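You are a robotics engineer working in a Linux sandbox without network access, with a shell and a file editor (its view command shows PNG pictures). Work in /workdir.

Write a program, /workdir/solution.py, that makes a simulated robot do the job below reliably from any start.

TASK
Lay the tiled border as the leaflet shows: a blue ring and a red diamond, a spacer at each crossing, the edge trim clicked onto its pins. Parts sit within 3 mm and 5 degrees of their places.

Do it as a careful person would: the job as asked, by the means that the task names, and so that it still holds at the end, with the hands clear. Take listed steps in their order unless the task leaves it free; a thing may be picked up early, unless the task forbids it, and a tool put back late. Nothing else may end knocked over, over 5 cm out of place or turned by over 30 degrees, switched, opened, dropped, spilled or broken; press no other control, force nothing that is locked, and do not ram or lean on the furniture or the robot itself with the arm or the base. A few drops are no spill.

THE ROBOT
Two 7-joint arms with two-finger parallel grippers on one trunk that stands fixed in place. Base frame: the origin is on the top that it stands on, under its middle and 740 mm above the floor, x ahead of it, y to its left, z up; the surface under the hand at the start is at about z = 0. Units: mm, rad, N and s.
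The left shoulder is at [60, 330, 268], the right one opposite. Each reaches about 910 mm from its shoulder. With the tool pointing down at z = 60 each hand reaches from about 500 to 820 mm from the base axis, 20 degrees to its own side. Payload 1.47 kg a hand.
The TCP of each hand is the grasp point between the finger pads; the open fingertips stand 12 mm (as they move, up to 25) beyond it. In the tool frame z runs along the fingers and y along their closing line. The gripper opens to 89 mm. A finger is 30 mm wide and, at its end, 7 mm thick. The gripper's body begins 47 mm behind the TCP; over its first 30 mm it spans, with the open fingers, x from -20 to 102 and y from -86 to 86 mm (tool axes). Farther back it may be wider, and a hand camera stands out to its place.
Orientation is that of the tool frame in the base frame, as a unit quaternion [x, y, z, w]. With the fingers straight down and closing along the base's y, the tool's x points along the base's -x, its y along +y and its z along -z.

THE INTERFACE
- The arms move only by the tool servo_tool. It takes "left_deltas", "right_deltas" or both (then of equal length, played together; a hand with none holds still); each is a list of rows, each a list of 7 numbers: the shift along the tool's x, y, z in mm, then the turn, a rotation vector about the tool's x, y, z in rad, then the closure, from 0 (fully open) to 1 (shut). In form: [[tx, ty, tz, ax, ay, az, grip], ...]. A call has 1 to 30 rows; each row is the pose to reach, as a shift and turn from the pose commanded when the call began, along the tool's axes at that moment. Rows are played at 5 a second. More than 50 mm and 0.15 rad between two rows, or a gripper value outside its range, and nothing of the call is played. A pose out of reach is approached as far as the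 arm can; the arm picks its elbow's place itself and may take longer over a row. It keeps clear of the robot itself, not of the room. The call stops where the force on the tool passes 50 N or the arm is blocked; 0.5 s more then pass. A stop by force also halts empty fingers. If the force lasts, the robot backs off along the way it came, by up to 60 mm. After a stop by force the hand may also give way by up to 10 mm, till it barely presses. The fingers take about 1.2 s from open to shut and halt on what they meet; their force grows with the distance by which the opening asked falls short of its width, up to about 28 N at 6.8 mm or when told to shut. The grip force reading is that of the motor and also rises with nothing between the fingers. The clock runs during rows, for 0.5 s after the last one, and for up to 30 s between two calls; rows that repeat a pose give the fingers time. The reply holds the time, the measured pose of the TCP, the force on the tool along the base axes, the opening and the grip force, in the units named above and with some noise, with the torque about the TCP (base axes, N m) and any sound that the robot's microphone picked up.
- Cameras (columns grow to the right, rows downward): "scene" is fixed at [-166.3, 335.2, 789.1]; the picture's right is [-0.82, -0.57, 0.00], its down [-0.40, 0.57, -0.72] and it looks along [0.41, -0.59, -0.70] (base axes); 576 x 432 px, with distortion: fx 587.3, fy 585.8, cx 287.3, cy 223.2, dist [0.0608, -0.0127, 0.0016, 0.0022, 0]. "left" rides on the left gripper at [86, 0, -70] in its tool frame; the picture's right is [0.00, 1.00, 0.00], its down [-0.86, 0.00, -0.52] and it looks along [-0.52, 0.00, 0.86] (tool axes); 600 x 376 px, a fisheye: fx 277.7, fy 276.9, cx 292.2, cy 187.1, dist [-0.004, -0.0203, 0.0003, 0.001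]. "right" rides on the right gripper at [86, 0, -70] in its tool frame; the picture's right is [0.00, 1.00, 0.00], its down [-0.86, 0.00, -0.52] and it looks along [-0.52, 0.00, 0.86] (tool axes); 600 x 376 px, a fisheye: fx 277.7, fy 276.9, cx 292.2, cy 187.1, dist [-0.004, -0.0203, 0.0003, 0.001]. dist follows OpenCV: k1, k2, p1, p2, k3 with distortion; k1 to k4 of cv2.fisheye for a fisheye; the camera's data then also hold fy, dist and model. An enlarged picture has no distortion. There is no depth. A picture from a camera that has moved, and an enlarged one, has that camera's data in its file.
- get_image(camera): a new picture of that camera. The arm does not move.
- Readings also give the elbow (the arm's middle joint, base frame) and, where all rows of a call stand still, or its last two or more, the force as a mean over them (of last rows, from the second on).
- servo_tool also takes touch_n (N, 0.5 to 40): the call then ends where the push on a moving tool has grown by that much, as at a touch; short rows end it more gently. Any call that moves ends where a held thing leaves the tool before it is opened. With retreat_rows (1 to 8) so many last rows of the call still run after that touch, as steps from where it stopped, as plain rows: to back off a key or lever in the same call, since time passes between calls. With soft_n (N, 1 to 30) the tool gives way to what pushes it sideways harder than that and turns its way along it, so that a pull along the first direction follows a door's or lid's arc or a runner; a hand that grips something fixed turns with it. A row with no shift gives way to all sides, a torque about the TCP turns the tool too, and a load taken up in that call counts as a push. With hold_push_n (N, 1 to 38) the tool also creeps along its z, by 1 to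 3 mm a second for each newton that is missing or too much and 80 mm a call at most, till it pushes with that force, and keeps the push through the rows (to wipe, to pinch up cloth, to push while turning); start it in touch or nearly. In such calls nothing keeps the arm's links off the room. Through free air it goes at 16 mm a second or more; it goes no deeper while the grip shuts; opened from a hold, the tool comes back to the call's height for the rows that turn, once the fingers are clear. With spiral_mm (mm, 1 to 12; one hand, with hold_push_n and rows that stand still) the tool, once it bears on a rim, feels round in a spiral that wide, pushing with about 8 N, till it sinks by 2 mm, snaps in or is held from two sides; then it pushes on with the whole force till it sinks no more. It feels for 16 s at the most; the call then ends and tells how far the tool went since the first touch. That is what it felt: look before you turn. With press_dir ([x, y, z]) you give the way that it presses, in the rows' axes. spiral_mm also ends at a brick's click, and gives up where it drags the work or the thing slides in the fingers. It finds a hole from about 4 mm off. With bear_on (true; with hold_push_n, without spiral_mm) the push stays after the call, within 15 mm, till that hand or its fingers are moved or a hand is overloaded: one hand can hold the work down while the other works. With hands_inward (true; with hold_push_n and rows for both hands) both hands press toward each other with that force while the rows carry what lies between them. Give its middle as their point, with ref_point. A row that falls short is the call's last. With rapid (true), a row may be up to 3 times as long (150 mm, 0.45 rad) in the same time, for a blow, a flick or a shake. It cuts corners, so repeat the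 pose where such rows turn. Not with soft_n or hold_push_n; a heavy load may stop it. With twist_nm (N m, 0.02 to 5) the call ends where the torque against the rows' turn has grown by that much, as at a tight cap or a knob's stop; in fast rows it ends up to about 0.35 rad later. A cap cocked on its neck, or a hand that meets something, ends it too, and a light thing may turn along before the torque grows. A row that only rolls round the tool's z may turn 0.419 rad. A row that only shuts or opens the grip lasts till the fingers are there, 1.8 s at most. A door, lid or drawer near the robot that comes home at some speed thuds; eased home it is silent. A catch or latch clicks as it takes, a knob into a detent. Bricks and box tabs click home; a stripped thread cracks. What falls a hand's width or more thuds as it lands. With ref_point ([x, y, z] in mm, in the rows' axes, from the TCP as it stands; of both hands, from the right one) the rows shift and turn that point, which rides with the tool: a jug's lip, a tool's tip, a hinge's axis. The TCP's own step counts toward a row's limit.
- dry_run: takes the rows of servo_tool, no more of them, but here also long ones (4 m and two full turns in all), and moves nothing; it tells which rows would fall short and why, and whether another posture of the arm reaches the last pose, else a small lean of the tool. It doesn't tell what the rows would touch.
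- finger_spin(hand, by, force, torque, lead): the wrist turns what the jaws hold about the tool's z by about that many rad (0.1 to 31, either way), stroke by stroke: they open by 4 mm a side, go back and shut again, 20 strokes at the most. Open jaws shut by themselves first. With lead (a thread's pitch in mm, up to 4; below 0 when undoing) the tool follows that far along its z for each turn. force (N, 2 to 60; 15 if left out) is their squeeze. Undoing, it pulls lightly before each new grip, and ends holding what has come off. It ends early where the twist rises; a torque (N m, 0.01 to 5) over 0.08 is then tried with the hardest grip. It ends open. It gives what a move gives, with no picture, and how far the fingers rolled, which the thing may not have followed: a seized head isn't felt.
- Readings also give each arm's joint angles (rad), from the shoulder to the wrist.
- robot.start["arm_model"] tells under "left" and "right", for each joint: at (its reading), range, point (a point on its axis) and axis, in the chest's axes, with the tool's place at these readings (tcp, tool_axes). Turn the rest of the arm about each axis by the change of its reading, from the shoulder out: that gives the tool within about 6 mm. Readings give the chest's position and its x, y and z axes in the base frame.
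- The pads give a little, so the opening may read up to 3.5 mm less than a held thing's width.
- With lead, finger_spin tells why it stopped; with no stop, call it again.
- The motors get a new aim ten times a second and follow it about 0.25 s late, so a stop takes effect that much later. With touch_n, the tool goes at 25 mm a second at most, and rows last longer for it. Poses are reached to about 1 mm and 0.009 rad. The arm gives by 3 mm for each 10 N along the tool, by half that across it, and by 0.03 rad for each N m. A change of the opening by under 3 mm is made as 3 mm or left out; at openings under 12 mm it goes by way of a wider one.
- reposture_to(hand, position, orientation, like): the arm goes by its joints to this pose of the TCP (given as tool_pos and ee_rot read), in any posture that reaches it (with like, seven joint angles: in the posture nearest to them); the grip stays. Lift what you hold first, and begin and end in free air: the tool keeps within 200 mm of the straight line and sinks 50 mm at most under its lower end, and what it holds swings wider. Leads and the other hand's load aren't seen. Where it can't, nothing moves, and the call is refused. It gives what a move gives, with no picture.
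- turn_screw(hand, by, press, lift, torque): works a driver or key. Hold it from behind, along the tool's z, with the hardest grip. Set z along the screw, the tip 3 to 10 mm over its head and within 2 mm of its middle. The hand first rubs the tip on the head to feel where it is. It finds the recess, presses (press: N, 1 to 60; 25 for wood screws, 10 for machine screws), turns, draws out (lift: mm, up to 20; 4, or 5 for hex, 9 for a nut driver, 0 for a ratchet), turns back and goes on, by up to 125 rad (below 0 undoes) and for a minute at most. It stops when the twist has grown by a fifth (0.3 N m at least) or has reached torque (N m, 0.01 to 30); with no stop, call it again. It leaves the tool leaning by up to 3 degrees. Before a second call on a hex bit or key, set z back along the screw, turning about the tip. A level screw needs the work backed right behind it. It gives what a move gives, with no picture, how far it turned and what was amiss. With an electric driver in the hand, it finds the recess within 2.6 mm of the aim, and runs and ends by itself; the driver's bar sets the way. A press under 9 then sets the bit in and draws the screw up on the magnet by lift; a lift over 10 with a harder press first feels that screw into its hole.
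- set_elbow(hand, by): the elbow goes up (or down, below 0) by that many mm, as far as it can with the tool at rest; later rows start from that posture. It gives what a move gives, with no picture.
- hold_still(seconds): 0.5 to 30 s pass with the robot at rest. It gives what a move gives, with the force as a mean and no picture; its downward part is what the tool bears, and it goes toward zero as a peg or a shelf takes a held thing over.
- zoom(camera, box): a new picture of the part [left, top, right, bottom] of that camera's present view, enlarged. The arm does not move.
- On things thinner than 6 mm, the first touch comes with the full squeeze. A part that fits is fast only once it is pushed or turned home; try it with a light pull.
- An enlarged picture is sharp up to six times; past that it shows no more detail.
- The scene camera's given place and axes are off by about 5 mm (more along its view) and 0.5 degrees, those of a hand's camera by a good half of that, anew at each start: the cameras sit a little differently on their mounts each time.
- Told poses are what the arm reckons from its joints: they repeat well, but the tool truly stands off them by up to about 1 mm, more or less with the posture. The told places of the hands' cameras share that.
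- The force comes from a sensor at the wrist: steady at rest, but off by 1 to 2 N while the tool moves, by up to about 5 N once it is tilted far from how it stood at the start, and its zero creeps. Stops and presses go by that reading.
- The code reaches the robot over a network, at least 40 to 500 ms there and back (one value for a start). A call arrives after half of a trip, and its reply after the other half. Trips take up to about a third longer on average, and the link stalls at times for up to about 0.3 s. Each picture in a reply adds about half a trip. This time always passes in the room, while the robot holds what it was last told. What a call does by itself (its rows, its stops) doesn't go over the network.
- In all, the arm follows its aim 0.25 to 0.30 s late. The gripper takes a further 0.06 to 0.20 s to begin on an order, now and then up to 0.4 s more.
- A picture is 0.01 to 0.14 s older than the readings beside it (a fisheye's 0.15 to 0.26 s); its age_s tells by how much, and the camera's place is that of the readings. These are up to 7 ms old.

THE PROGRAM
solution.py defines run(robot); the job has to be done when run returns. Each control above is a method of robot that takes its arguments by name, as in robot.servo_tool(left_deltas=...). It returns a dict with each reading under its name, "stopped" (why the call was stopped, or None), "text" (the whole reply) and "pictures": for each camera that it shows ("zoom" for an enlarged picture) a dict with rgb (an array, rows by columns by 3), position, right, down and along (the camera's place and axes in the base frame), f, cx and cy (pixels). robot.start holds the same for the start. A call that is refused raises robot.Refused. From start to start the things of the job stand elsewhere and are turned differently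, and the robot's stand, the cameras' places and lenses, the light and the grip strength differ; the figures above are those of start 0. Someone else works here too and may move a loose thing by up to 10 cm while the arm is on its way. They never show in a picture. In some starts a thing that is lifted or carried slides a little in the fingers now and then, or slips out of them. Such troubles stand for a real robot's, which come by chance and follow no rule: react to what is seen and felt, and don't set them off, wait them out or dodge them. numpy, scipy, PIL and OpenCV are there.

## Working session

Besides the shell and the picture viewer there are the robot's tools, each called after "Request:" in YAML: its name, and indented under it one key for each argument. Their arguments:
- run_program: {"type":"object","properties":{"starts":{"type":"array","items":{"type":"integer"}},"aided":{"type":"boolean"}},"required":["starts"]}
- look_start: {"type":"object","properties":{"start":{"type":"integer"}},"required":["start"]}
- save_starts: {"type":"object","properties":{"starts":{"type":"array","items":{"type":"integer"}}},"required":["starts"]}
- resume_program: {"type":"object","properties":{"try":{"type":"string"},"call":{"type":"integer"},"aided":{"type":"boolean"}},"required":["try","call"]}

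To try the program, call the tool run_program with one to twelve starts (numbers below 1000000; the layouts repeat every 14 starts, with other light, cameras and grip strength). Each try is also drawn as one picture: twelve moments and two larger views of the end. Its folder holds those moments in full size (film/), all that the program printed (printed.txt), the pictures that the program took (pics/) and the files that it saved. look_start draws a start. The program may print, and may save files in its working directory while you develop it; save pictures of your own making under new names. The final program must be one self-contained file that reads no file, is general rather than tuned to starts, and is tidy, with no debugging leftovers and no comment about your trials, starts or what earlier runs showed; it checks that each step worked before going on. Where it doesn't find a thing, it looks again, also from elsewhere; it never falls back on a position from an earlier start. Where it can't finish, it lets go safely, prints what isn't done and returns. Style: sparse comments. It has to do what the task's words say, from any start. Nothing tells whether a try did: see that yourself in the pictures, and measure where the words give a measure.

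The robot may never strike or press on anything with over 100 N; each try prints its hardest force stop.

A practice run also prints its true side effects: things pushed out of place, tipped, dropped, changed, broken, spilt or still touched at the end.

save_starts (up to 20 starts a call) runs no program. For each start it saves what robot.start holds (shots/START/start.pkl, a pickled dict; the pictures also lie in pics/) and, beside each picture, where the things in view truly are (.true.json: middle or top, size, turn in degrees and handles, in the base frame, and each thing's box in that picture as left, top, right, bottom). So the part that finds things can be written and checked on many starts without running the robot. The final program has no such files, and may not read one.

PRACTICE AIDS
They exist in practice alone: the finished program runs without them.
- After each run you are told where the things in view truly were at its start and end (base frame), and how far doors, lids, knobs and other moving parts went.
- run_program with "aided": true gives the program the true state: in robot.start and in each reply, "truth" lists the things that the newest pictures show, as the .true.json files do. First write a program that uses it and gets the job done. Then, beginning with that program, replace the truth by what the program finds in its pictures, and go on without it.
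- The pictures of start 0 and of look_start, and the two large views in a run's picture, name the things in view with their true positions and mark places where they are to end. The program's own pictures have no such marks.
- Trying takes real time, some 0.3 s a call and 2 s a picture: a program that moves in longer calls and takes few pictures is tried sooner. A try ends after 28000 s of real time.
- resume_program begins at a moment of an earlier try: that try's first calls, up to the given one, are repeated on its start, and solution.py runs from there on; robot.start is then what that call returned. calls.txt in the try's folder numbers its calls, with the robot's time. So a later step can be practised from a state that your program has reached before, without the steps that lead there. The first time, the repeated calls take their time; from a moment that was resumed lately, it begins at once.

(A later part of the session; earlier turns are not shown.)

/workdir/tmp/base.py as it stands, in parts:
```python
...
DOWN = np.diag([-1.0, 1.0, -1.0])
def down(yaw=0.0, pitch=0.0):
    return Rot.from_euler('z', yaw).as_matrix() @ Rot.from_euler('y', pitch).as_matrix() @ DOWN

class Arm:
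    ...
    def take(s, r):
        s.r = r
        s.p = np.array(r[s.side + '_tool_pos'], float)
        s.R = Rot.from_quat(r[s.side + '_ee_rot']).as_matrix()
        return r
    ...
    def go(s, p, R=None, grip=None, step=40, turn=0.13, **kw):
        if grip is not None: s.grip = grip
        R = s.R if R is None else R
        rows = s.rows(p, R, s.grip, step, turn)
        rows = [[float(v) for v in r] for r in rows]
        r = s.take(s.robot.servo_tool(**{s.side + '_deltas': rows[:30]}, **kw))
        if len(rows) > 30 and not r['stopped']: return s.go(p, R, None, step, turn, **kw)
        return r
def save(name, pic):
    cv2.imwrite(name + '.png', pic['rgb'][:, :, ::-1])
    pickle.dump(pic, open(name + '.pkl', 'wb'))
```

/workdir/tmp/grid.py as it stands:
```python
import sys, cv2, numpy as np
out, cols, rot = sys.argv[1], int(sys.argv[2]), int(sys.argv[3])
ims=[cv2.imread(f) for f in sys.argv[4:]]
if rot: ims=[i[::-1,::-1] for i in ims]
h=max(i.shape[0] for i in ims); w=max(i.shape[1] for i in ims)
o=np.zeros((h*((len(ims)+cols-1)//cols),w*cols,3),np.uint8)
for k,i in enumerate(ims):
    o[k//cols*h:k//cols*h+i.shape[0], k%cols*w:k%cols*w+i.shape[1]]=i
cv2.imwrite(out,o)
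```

View /workdir/tmp/g1.png

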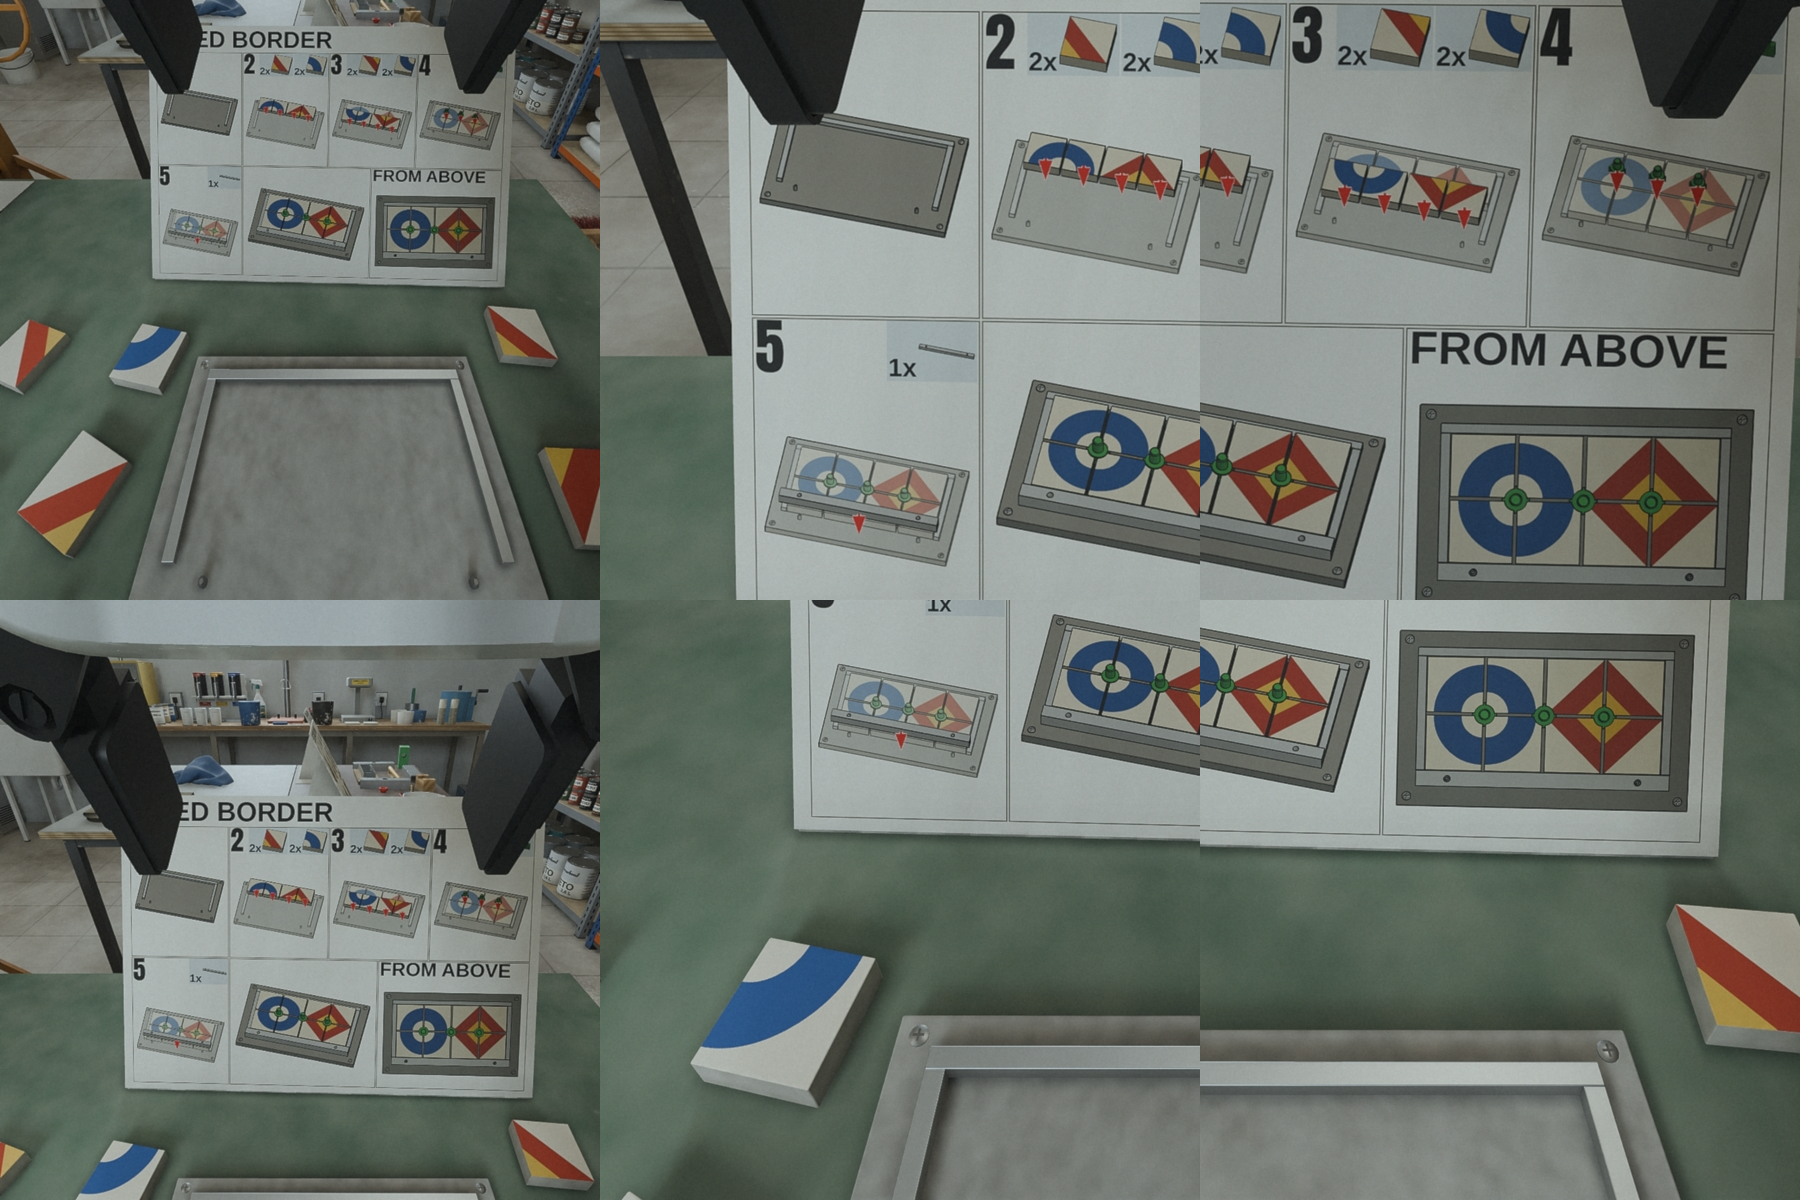

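View /workdir/tmp/g2.png

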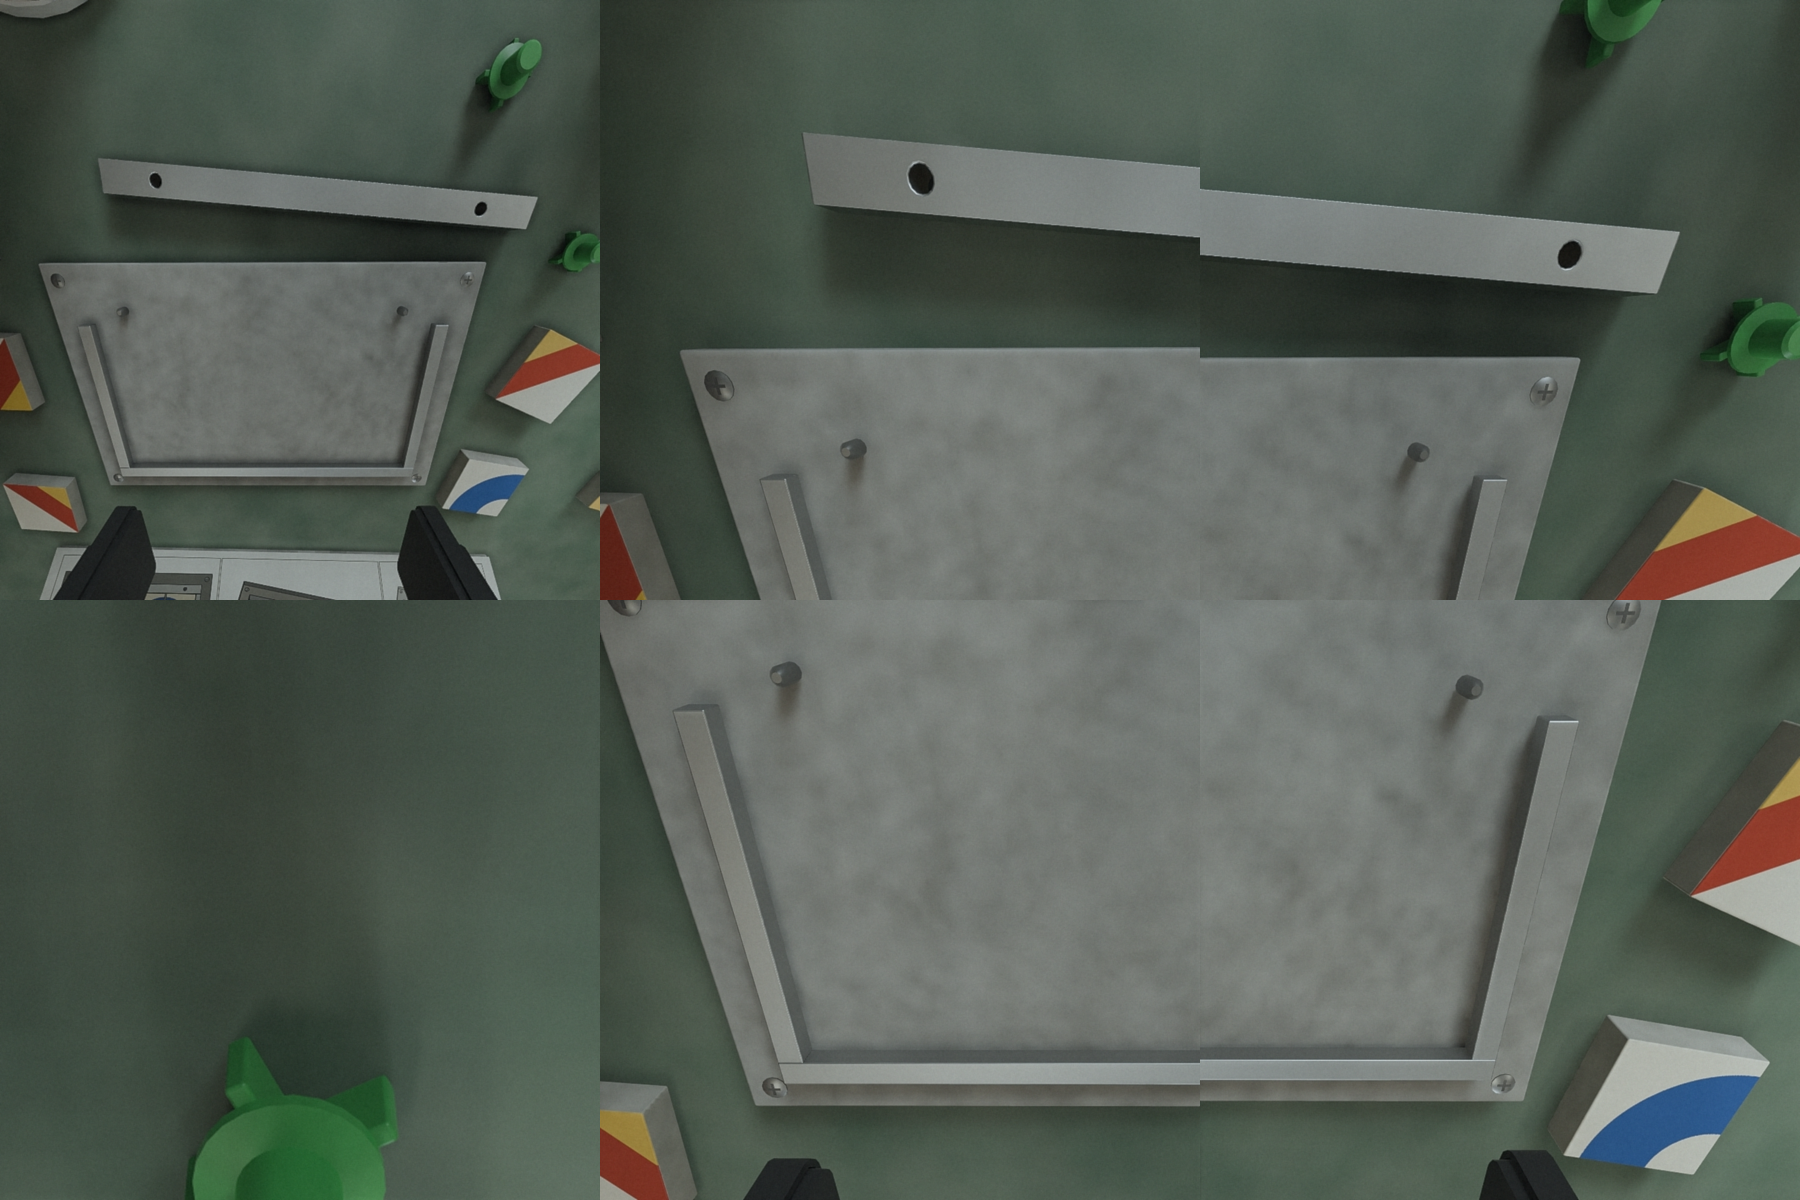

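```bash
cd /workdir; cat >> tmp/base.py <<'E'

CAM_P = np.array([86.0, 0, -70])
CAM_R = np.array([[0, 1, 0], [-0.8552, 0, -0.5184], [-0.5184, 0, 0.8552]]).T
def fish_px(arm, P):
    pic = arm.robot.start['pictures'][arm.side]
    q = (np.atleast_2d(P) - (arm.p + arm.R @ CAM_P)) @ (arm.R @ CAM_R)
    r = np.hypot(q[:, 0], q[:, 1]); th = np.arctan2(r, q[:, 2]); k = pic['dist']
    td = th * (1 + k[0]*th**2 + k[1]*th**4 + k[2]*th**6 + k[3]*th**8)
    return np.c_[pic['cx'] + pic['f'] * td * q[:, 0] / r, pic['cy'] + pic['fy'] * td * q[:, 1] / r]
def zoom_on(arm, name, c, h):
    c = np.array(c, float); h = np.array(h, float) * np.ones(3)
    P = c + h * np.array([[a, b, d] for a in (-1, 0, 1) for b in (-1, 0, 1) for d in (-1, 1)])
    u = fish_px(arm, P)
    b = [max(0, u[:, 0].min()), max(0, u[:, 1].min()), min(600, u[:, 0].max()), min(376, u[:, 1].max())]
    try:
        r = arm.robot.zoom(camera=arm.side, box=[int(v) for v in b])
    except arm.robot.Refused as e:
        print(name, b, 'refused', e); return
    pic = r['pictures']['zoom']; pic['tool_p'] = arm.p; pic['tool_R'] = arm.R; pic['side'] = arm.side
    pic['reply'] = {k: v for k, v in r.items() if k != 'pictures'}
    save(name, pic)
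    print(name, np.round(b), pic['f'])
E
cat tmp/base.py > solution.py; cat >> solution.py <<'E'
def run(robot):
    L, Rr = Arm(robot, 'left'), Arm(robot, 'right')
    Rr.go([330, -560, 300], down(0))
    B = np.array([320, -235, 10.])
    def view(name, p, yaw, pitch, c, h):
        r = L.go(p, down(yaw, pitch))
        if r['stopped'] or np.linalg.norm(L.p - p) > 2: print(name, r['text'])
        robot.hold_still(seconds=0.5)
        L.take(robot.hold_still(seconds=0.5))
        zoom_on(L, name, c, h)
    view('t0', [330, -235, 200], 0, 0, B, [100, 140, 10])
    view('t1', [330, -235, 130], 0, 0, B, [100, 140, 10])
    view('t2', [320, -200, 200], -0.8, 0, B, [100, 140, 10])
    view('t3', [320, -200, 200], -1.57, 0, B, [100, 140, 10])
    view('t4', [320, -150, 160], -1.57, -0.4, B, [100, 140, 10])
    view('t5', [320, -200, 200], -2.3, 0, B, [100, 140, 10])
    view('t6', [280, -235, 200], -3.14, 0, B, [100, 140, 10])
    view('t7', [320, -200, 200], -1.57, 0, B, [100, 140, 10])
    view('t8', [320, -260, 200], 0.6, 0, B, [100, 140, 10])
    view('t9', [320, -200, 200], 0, 0, B, [100, 140, 10])
    view('p0', [265, -150, 80], 0, 0, [265, -150, 12], 18)
    view('p1', [265, -150, 80], -1.57, 0, [265, -150, 12], 22)
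    view('p2', [265, -130, 85], -1.57, -0.6, [265, -150, 12], 25)
    zoom_on(L, 'p3', [190, -110, 8], 25)
    view('p4', [215, -47, 150], -1.57, 0, B, [100, 140, 10])
    view('s0', [215, -47, 80], -1.57, 0, [215, -47, 12], 18)
    view('s1', [215, -77, 80], -1.57, 0, [215, -47, 12], 18)
    view('s2', [215, -120, 80], -1.57, 0, [215, -47, 12], 18)
    view('s3', [200, -17, 75], -1.1, -0.65, [215, -47, 12], 18)
    zoom_on(L, 's4', [143, -113, 12], 18)
    view('s5', [143, -23, 75], -1.57, -0.65, [143, -113, 12], 18)
    zoom_on(L, 's6', [117, -57, 12], 18)
    L.go([300, -150, 100], down(0))
    for k in range(12):
        want = np.array([300, -150, 100.]) + (k // 4) * np.array([10, 10, -10])
        L.go(want, down(0))
        a = L.p - want, np.degrees(Rot.from_matrix(L.R @ DOWN.T).as_rotvec())
        L.take(robot.hold_still(seconds=0.5))
        print(k, np.round(a[0], 2), np.round(a[1], 2), np.round(L.p - want, 2), np.round(np.degrees(Rot.from_matrix(L.R @ DOWN.T).as_rotvec()), 2))
    L.go([200, 40, 60], down(0))
    for g in (0.0, 0.45, 0.85, 1.0):
        L.go([170, 60, 40], down(-1.57), grip=g); L.go([170, 60, 40]); r = L.go([170, 60, 30])
        r = L.go([170, 60, 0], step=2, touch_n=3)
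        r2 = L.take(robot.hold_still(seconds=0.5))
        print(g, r['stopped'], r['left_tool_pos'], r['left_ft_force'], r2['left_tool_pos'], r2['left_ft_force'], r['left_opening'], r['left_grip_force'])
        L.go([170, 60, 40])
        r = robot.get_image(camera='left'); save(f'f{g}', r['pictures']['left'])
    print(r['text'])
E
```

```text
(no output)
```

Request:
run_program:
  starts: [0]

```text
start 0: the program ran to its end; ended at 153 s after 134 calls; force stops 0; side effects: none; picture: runs/004_start0/film.png
truly, at the start (base frame, mm): blue cement tile middle [381.0, -54.0, 8.0], turned -10.0 degrees; blue cement tile middle [215.0, -500.0, 8.0], turned -68.0 degrees; blue cement tile middle [271.0, 63.0, 8.0], turned 74.0 degrees; blue cement tile middle [194.0, -414.0, 8.0], turned -179.0 degrees; red cement tile middle [402.0, -422.0, 8.0], turned 85.0 degrees; red cement tile middle [289.0, -38.0, 8.0], turned 157.0 degrees; red cement tile middle [285.0, -420.0, 8.0], turned -2.0 degrees; red cement tile middle [383.0, 71.0, 8.0], turned -107.0 degrees; green cross spacer middle [143.0, -113.0, 13.0], turned -90.0 degrees; green cross spacer middle [117.0, -57.0, 13.0], turned -96.0 degrees; green cross spacer middle [215.0, -47.0, 13.0], turned -63.0 degrees; front edge trim middle [189.0, -198.0, 8.0], turned -94.0 degrees; leaflet middle [562.0, -228.0, 133.0], turned -92.0 degrees; chrome cover dome middle [275.0, 190.0, 12.0], turned -90.0 degrees; red handwheel middle [360.0, 230.0, 11.0], turned -90.0 degrees; brass bonnet middle [190.0, 205.0, 29.0], turned -90.0 degrees
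truly, at the end (base frame, mm): blue cement tile middle [381.0, -54.0, 8.0], turned -10.0 degrees; blue cement tile middle [215.0, -500.0, 8.0], turned -68.0 degrees; blue cement tile middle [271.0, 63.0, 8.0], turned 74.0 degrees; blue cement tile middle [194.0, -414.0, 8.0], turned -179.0 degrees; red cement tile middle [402.0, -422.0, 8.0], turned 85.0 degrees; red cement tile middle [289.0, -38.0, 8.0], turned 157.0 degrees; red cement tile middle [285.0, -420.0, 8.0], turned -2.0 degrees; red cement tile middle [383.0, 71.0, 8.0], turned -107.0 degrees; green cross spacer middle [143.0, -113.0, 13.0], turned -90.0 degrees; green cross spacer middle [117.0, -57.0, 13.0], turned -96.0 degrees; green cross spacer middle [215.0, -47.0, 13.0], turned -63.0 degrees; front edge trim middle [189.0, -198.0, 8.0], turned -94.0 degrees; brass bonnet middle [190.0, 205.0, 29.0], turned -90.0 degrees; chrome cover dome middle [275.0, 190.0, 12.0], turned -90.0 degrees; red handwheel middle [360.0, 230.0, 11.0], turned -90.0 degrees
0, -6.109]
chest position: [0.0, -0.1, 268.0]
chest axes: [[1.0, 0.0, 0.0], [0.0, 1.0, 0.0], [0.0, 0.0, 1.0]]
t6 [139.   0. 414. 242.] 443.6
t7 [182.  16. 404. 260.] 570.3
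t8 [150.   0. 465. 259.] 370.4
t9 [116.  22. 409. 213.] 424.9
p0 [256. 150. 328. 233.] 1953.2
p1 [247. 142. 338. 244.] 1594.7
p2 [235.  85. 349. 207.] 1287.3
p3 [ 59.  26. 207. 172.] 539.4
p4 [295. 188. 487. 346.] 597.8
s0 [256. 150. 328. 234.] 1971.8
s1 [253. 103. 332. 190.] 1837.6
s2 [248.  27. 334. 108.] 1625.9
s3 [251. 121. 339. 214.] 1762.0
s4 [130. 149. 191. 221.] 2046.6
s5 [266. 172. 318. 231.] 2238.2
s6 [205. 129. 280. 212.] 1934.9
0 [-0.1 -0.1 -0.3] [-0.23  0.   -0.11] [-0.1 -0.1 -0.3] [-0.23  0.   -0.11]
1 [-0.3  0.3  0.5] [-0.23  0.   -0.11] [-0.3  0.3  0.2] [-0.23  0.   -0.11]
2 [-0.5  0.   0.5] [ 0.46 -0.11  0.34] [-0.2  0.2  0.3] [ 0.46 -0.11  0.34]
3 [ 0.3 -0.8 -0.3] [-0.11  0.11 -0.11] [ 0.2 -0.8 -0.1] [-0.23  0.   -0.11]
4 [-0.4  0.4 -0.1] [ 0.11  0.23 -0.11] [0.  0.4 0.2] [0.11 0.11 0.  ]
5 [-0.1  0.4  0.1] [0.11 0.23 0.  ] [-0.1  0.4  0.1] [0.11 0.23 0.  ]
6 [ 0.4 -0.3 -0.1] [-0.23  0.    0.  ] [ 0.3 -0.1  0. ] [-0.23 -0.11  0.  ]
7 [ 0.3 -0.1 -0.1] [0.11 0.23 0.  ] [ 0.4 -0.2  0. ] [0.11 0.23 0.  ]
8 [-0.9 -0.6 -0.5] [ 0.34 -0.34 -0.11] [-0.6 -0.5 -0.2] [ 0.34 -0.34 -0.11]
9 [ 0.3  0.2 -0.3] [-0.46 -0.23 -0.11] [ 0.2  0.2 -0.3] [-0.46 -0.23 -0.11]
10 [ 0.   0.1 -0.4] [0.23 0.34 0.11] [ 0.2  0.1 -0.4] [0.23 0.23 0.11]
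11 [0.3 0.4 0.8] [-0.23  0.    0.11] [0.  0.4 0.7] [-0.23  0.    0.11]
0.0 stopped in row 11 (left hand): the force on the tool changed by as much as was asked; the commanded pose now lies on the row's line, as far along as the tool got [169.9, 59.9, 12.2] [-0.4, 0.2, 0.1] [170.0, 59.9, 12.2] [-0.1, 0.2, 0.0] 88.9 0.2
0.45 stopped in row 6 (left hand): the force on the tool changed by as much as was asked; the commanded pose now lies on the row's line, as far along as the tool got [169.9, 60.3, 23.3] [-0.2, 0.6, 0.4] [170.2, 60.2, 23.3] [-0.1, 0.4, 0.0] 48.6 0.1
0.85 stopped in row 5 (left hand): the force on the tool changed by as much as was asked; the commanded pose now lies on the row's line, as far along as the tool got [169.8, 59.5, 25.2] [-0.1, 0.2, 0.6] [169.9, 59.5, 25.2] [-0.1, 0.0, 0.2] 12.9 0.0
1.0 stopped in row 5 (left hand): the force on the tool changed by as much as was asked; the commanded pose now lies on the row's line, as far along as the tool got [170.5, 60.4, 24.3] [-0.3, 0.5, 0.9] [170.5, 60.3, 24.4] [0.0, 0.3, 0.6] 0.0 22.5
taken
```

```bash
cd /workdir; R=runs/004_start0; grep -v "^right\|^chest" $R/printed.txt | head -60 | cut -c1-400; python3 tmp/grid.py tmp/g1.png 3 0 $R/p0.png $R/p1.png $R/p2.png $R/s0.png $R/s1.png $R/s2.png $R/s3.png $R/s5.png $R/s6.png; python3 tmp/grid.py tmp/g2.png 3 0 $R/t0.png $R/t2.png $R/t4.png $R/t6.png $R/f0.45.png $R/f1.0.png
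```

```text
t0 [143.  11. 441. 206.] 413.6
t1 [100.   1. 484. 251.] 276.1
t2 [128.   0. 433. 270.] 390.1
t3 [181.  16. 403. 259.] 566.5
t4 [142.   0. 442. 228.] 397.2
t5 time_s: 26.3
left_tool_pos: [320.1, -162.3, 169.2]
left_ee_rot: [0.758, 0.634, -0.11, 0.11]
left_ft_force: [-0.2, -0.1, -0.2]
left_wrist_torque: [0.01, -0.03, 0.03]
left_opening: 88.9
left_grip_force: 0.0
left_joint angles: [-0.133, 1.581, 1.864, 1.957, -1.522, 1.539, -3.061]
left_elbow: [357.0, 319.1, 279.8]
left hand out of reach, approached as far as the arm can: row 3 (row 3: joint 7 at its end (1 is at the shoulder); short by 12.0 mm and 0.157 rad)
left joints allow a turn about the tool's z of: [0.0, -6.109]
t5 [139.   0. 414. 242.] 443.6
t6 time_s: 29.9
left_tool_pos: [320.0, -162.2, 169.2]
left_ee_rot: [0.758, 0.633, -0.109, 0.109]
left_ft_force: [-0.2, -0.3, -0.3]
left_wrist_torque: [0.03, -0.04, 0.03]
left_opening: 88.9
left_grip_force: 0.0
left_joint angles: [-0.133, 1.58, 1.864, 1.957, -1.522, 1.539, -3.061]
left_elbow: [357.0, 319.1, 281.1]
left hand out of reach, approached as far as the arm can: row 1 (row 1: joint 7 at its end (1 is at the shoulder); short by 8.0 mm and 0.122 rad)
left joints allow a turn about the tool's z of: [0.0, -6.109]
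t6 [139.   0. 414. 242.] 443.6
t7 [182.  16. 404. 260.] 570.3
t8 [150.   0. 465. 259.] 370.4
t9 [116.  22. 409. 213.] 424.9
p0 [256. 150. 328. 233.] 1953.2
p1 [247. 142. 338. 244.] 1594.7
p2 [235.  85. 349. 207.] 1287.3
p3 [ 59.  26. 207. 172.] 539.4
p4 [295. 188. 487. 346.] 597.8
s0 [256. 150. 328. 234.] 1971.8
s1 [253. 103. 332. 190.] 1837.6
s2 [248.  27. 334. 108.] 1625.9
s3 [251. 121. 339. 214.] 1762.0
s4 [130. 149. 191. 221.] 2046.6
s5 [266. 172. 318. 231.] 2238.2
s6 [205. 129. 280. 212.] 1934.9
0 [-0.1 -0.1 -0.3] [-0.23  0.   -0.11] [-0.1 -0.1 -0.3] [-0.23  0.   -0.11]
1 [-0.3  0.3  0.5] [-0.23  0.   -0.11] [-0.3  0.3  0.2] [-0.23  0.   -0.11]
2 [-0.5  0.   0.5] [ 0.46 -0.11  0.34] [-0.2  0.2  0.3] [ 0.46 -0.11  0.34]
3 [ 0.3 -0.8 -0.3] [-0.11  0.11 -0.11] [ 0.2 -0.8 -0.1] [-0.23  0.   -0.11]
4 [-0.4  0.4 -0.1] [ 0.11  0.23 -0.11] [0.  0.4 0.2] [0.11 0.11 0.  ]
5 [-0.1  0.4  0.1] [0.11 0.23 0.  ] [-0.1  0.4  0.1] [0.11 0.23 0.  ]
6 [ 0.4 -0.3 -0.1] [-0.23  0.    0.  ] [ 0.3 -0.1  0. ] [-0.23 -0.11  0.  ]
7 [ 0.3 -0.1 -0.1] [0.11 0.23 0.  ] [ 0.4 -0.2  0. ] [0.11 0.23 0.  ]
8 [-0.9 -0.6 -0.5] [ 0.34 -0.34 -0.11] [-0.6 -0.5 -0.2] [ 0.34 -0.34 -0.11]
9 [ 0.3  0.2 -0.3] [-0.46 -0.23 -0.11] [ 0.2  0.2 -0.3] [-0.46 -0.23 -0.11]
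10 [ 0.   0.1 -0.4] [0.23 0.34 0.11] [ 0.2  0.1 -0.4] [0.23 0.23 0.11]
11 [0.3 0.4 0.8] [-0.23  0.    0.11] [0.  0.4 0.7] [-0.23  0.    0.11]
0.0 stopped in row 11 (left hand): the force on the tool changed by as much as was asked; the commanded pose now lies on the row's line, as far along as the tool got [169.9, 59.9, 12.2] [-0.4, 0.2, 0.1] [170.0, 59.9, 12.2] [-0.1, 0.2, 0.0] 88.9 0.2
0.45 stopped in row 6 (left hand): the force on the tool changed by as much as was asked; the commanded pose now lies on the row's line, as far along as the tool got [169.9, 60.3, 23.3] [-0.2, 0.6, 0.4] [170.2, 60.2, 23.3] [-0.1, 0.4, 0.0] 48.6 0.1
0.85 stopped in row 5 (left hand): the force on the tool changed by as much as was asked; the commanded pose now lies on the row's line, as far along as the tool got [169.8, 59.5, 25.2] [-0.1, 0.2, 0.6] [169.9, 59.5, 25.2] [-0.1, 0.0, 0.2] 12.9 0.0
1.0 stopped in row 5 (left hand): the force on the tool changed by as much as was asked; the commanded pose now lies on the row's line, as far along as the tool got [170.5, 60.4, 24.3] [-0.3, 0.5, 0.9] [170.5, 60.3, 24.4] [0.0, 0.3, 0.6] 0.0 22.5
```

View /workdir/tmp/g1.png

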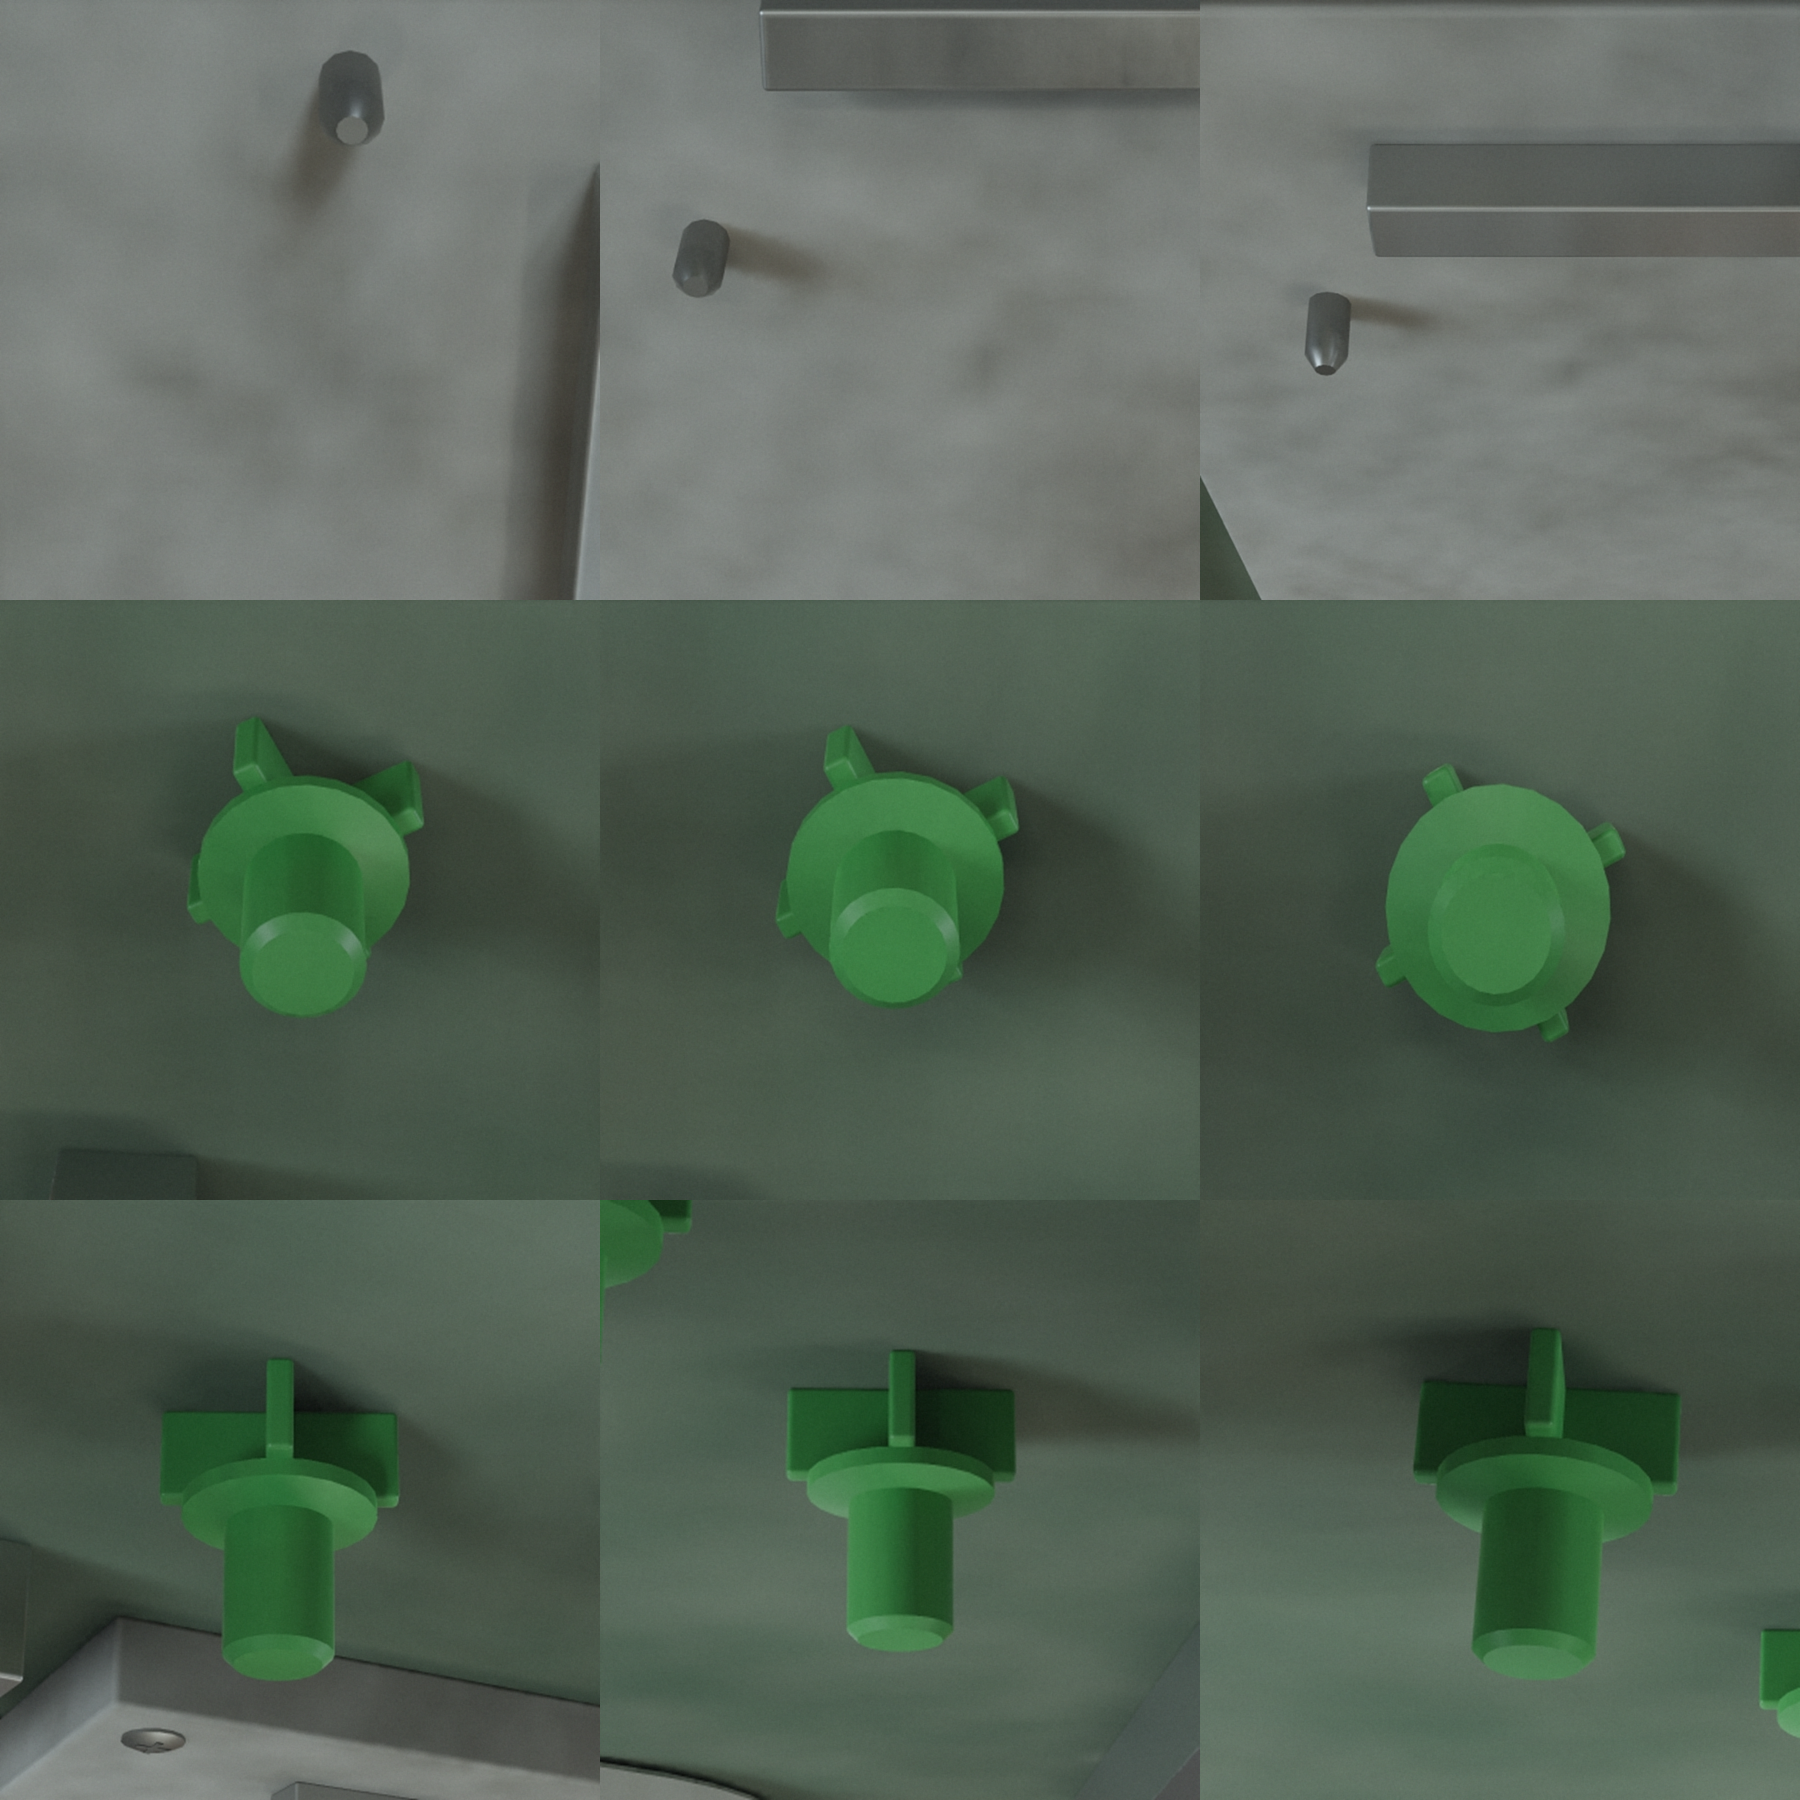

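View /workdir/tmp/g2.png

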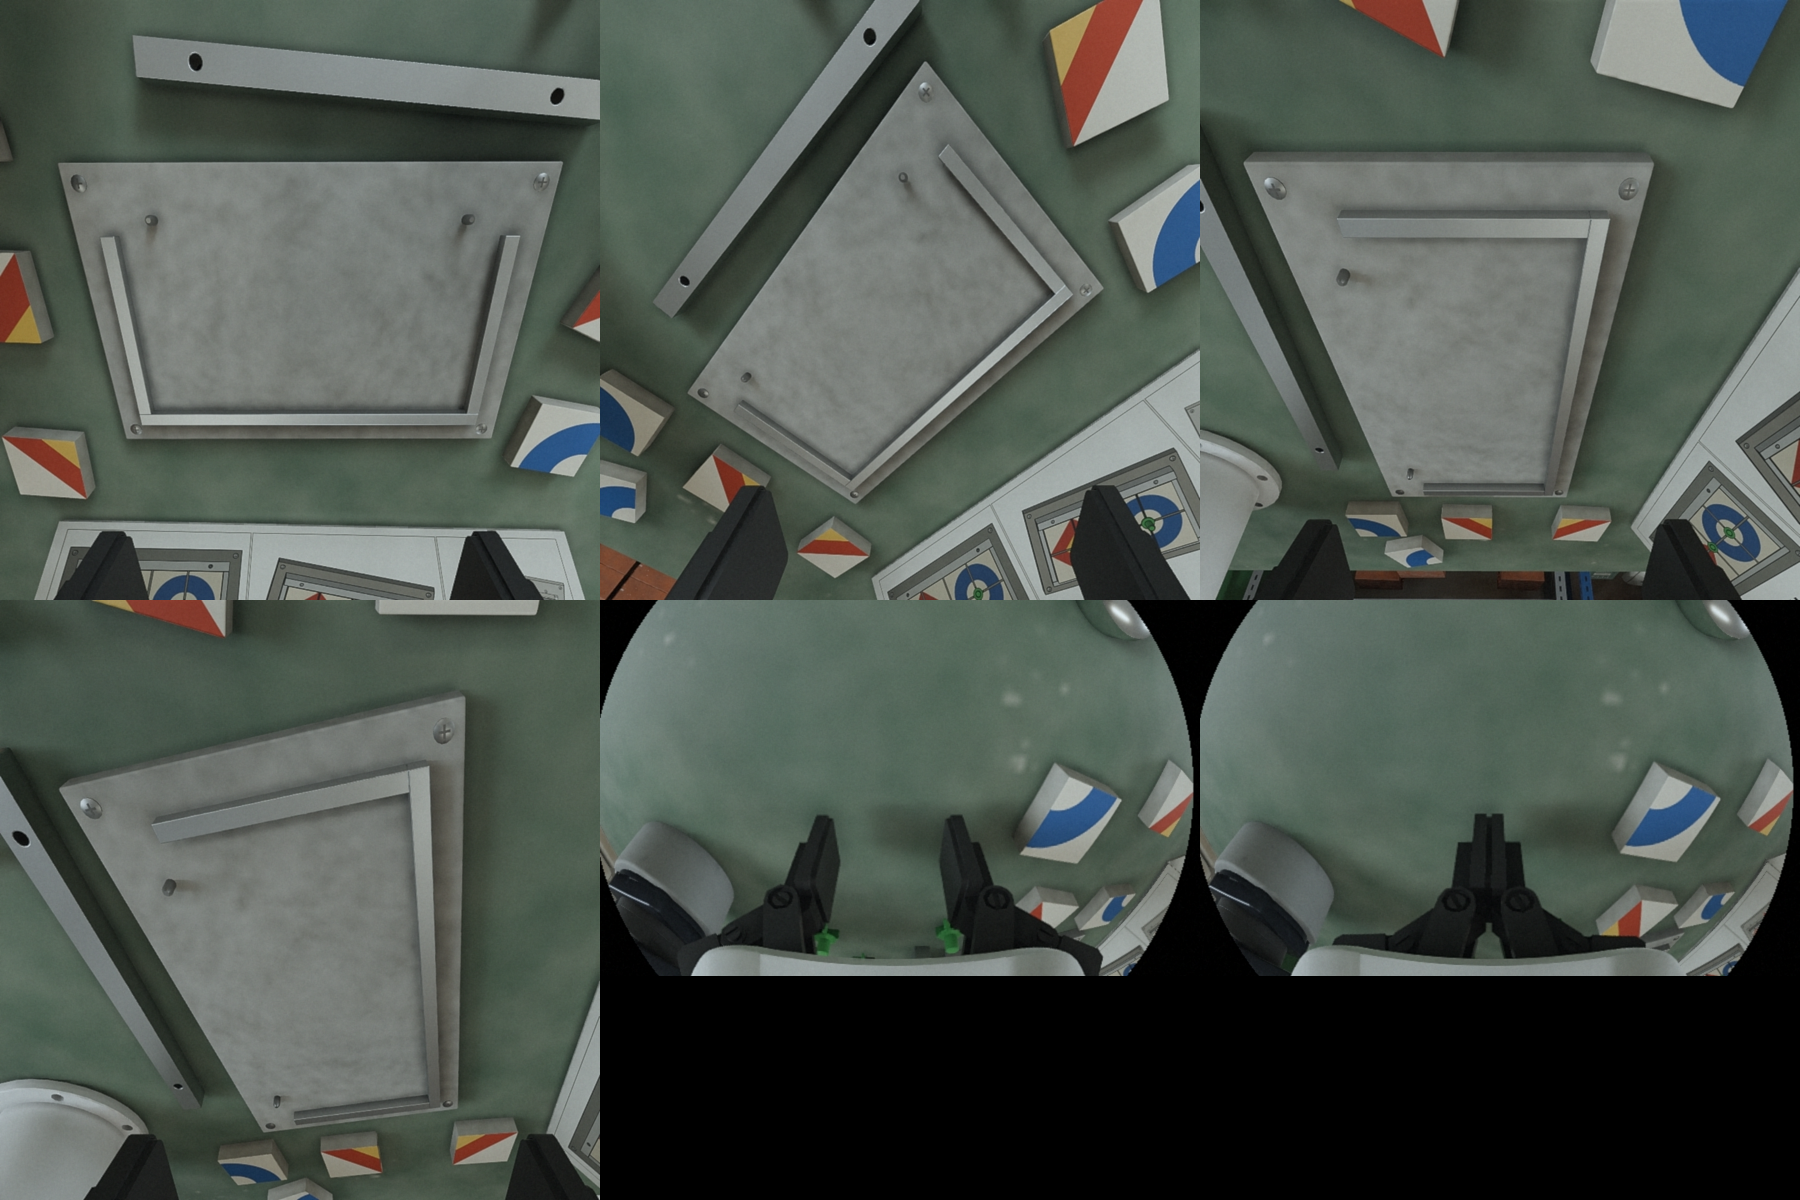

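```bash
cd /workdir; cat > tmp/meas.py <<'E'
import numpy as np, cv2, pickle, sys
from scipy.spatial.transform import Rotation as Rot
from scipy.optimize import least_squares
from scipy.ndimage import map_coordinates, gaussian_filter
R='runs/004_start0/'
names=['t0','t1','t2','t3','t4','t5','t7','t8','t9','p0','p1','p2']
pics=[pickle.load(open(R+n+'.pkl','rb')) for n in names]
for p in pics:
    p['A']=np.c_[p['right'],p['down'],p['along']]
    U,_,V=np.linalg.svd(p['A']); p['A']=U@V
    p['g']=gaussian_filter(p['rgb'].astype(float),(0.8,0.8,0))
def proj(p,P,he,dp=np.zeros(3)):
    A=p['A']@Rot.from_rotvec(he[3:6]/100).as_matrix(); c=p['position']+p['A']@he[:3]+dp
    q=(P-c)@A
    return np.c_[p['cx']+he[6]+p['f']*q[:,0]/q[:,2],p['cy']+he[7]+p['f']*q[:,1]/q[:,2]],c
def ray(p,u,z):
    d=p['A']@np.array([(u[0]-p['cx'])/p['f'],(u[1]-p['cy'])/p['f'],1]); return p['position']+d*(z-p['position'][2])/d[2]
if __name__=='__main__':
  for u,z in [((59,163),10),((562,161),10),((492,438),10),((126,439),10),((101,237),18),((114,237),18),((505,236),18),((519,236),18),((300,414),18),((300,425),18),((151,221),15),((467,220),15)]:
    print(u,ray(pics[0],u,z).round(1))
  def tri(obs):
    f=lambda P: np.concatenate([proj(pics[names.index(n)],P[None],np.zeros(8))[0][0]-u for n,u in obs])
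    r=least_squares(f,[300,-200,10.]); print(r.x.round(1),r.fun.round(1))
  tri([('t0',(562,161)),('t2',(325,62)),('t4',(44,163)),('t5',(60,188))])
  tri([('t0',(492,438)),('t2',(502,291)),('t4',(453,163)),('t5',(465,97))])
  tri([('t0',(505,236)),('t2',(339,155)),('t4',(141,237)),('t5',(159,242))])
E
python3 tmp/meas.py
```

```text
(59, 163) [ 221.5 -359.5   10. ]
(562, 161) [ 220.4 -103.9   10. ]
(492, 438) [ 378.9 -101.8   10. ]
(126, 439) [ 380.1 -360.4   10. ]
(101, 237) [ 254.2 -343.    18. ]
(114, 237) [ 254.2 -336.1   18. ]
(505, 236) [ 253.5 -127.8   18. ]
(519, 236) [ 253.5 -120.3   18. ]
(300, 414) [ 357.  -237.2   18. ]
(300, 425) [ 365.  -237.2   18. ]
(151, 221) [ 246.8 -315.9   15. ]
(467, 220) [ 246.2 -148.5   15. ]
[ 220.2 -102.8    8.2] [ 0.4 -0.1  0.  -0.4  0.5 -1.2  0.4  1.5]
[ 378.4 -102.2    9.2] [-0.9 -1.2  1.  -3.1  1.1  0.   0.6  1.3]
[ 252.6 -126.3   16.9] [ 2.3 -2.  -0.7  0.3  1.5 -1.2  1.3  1.4]
```

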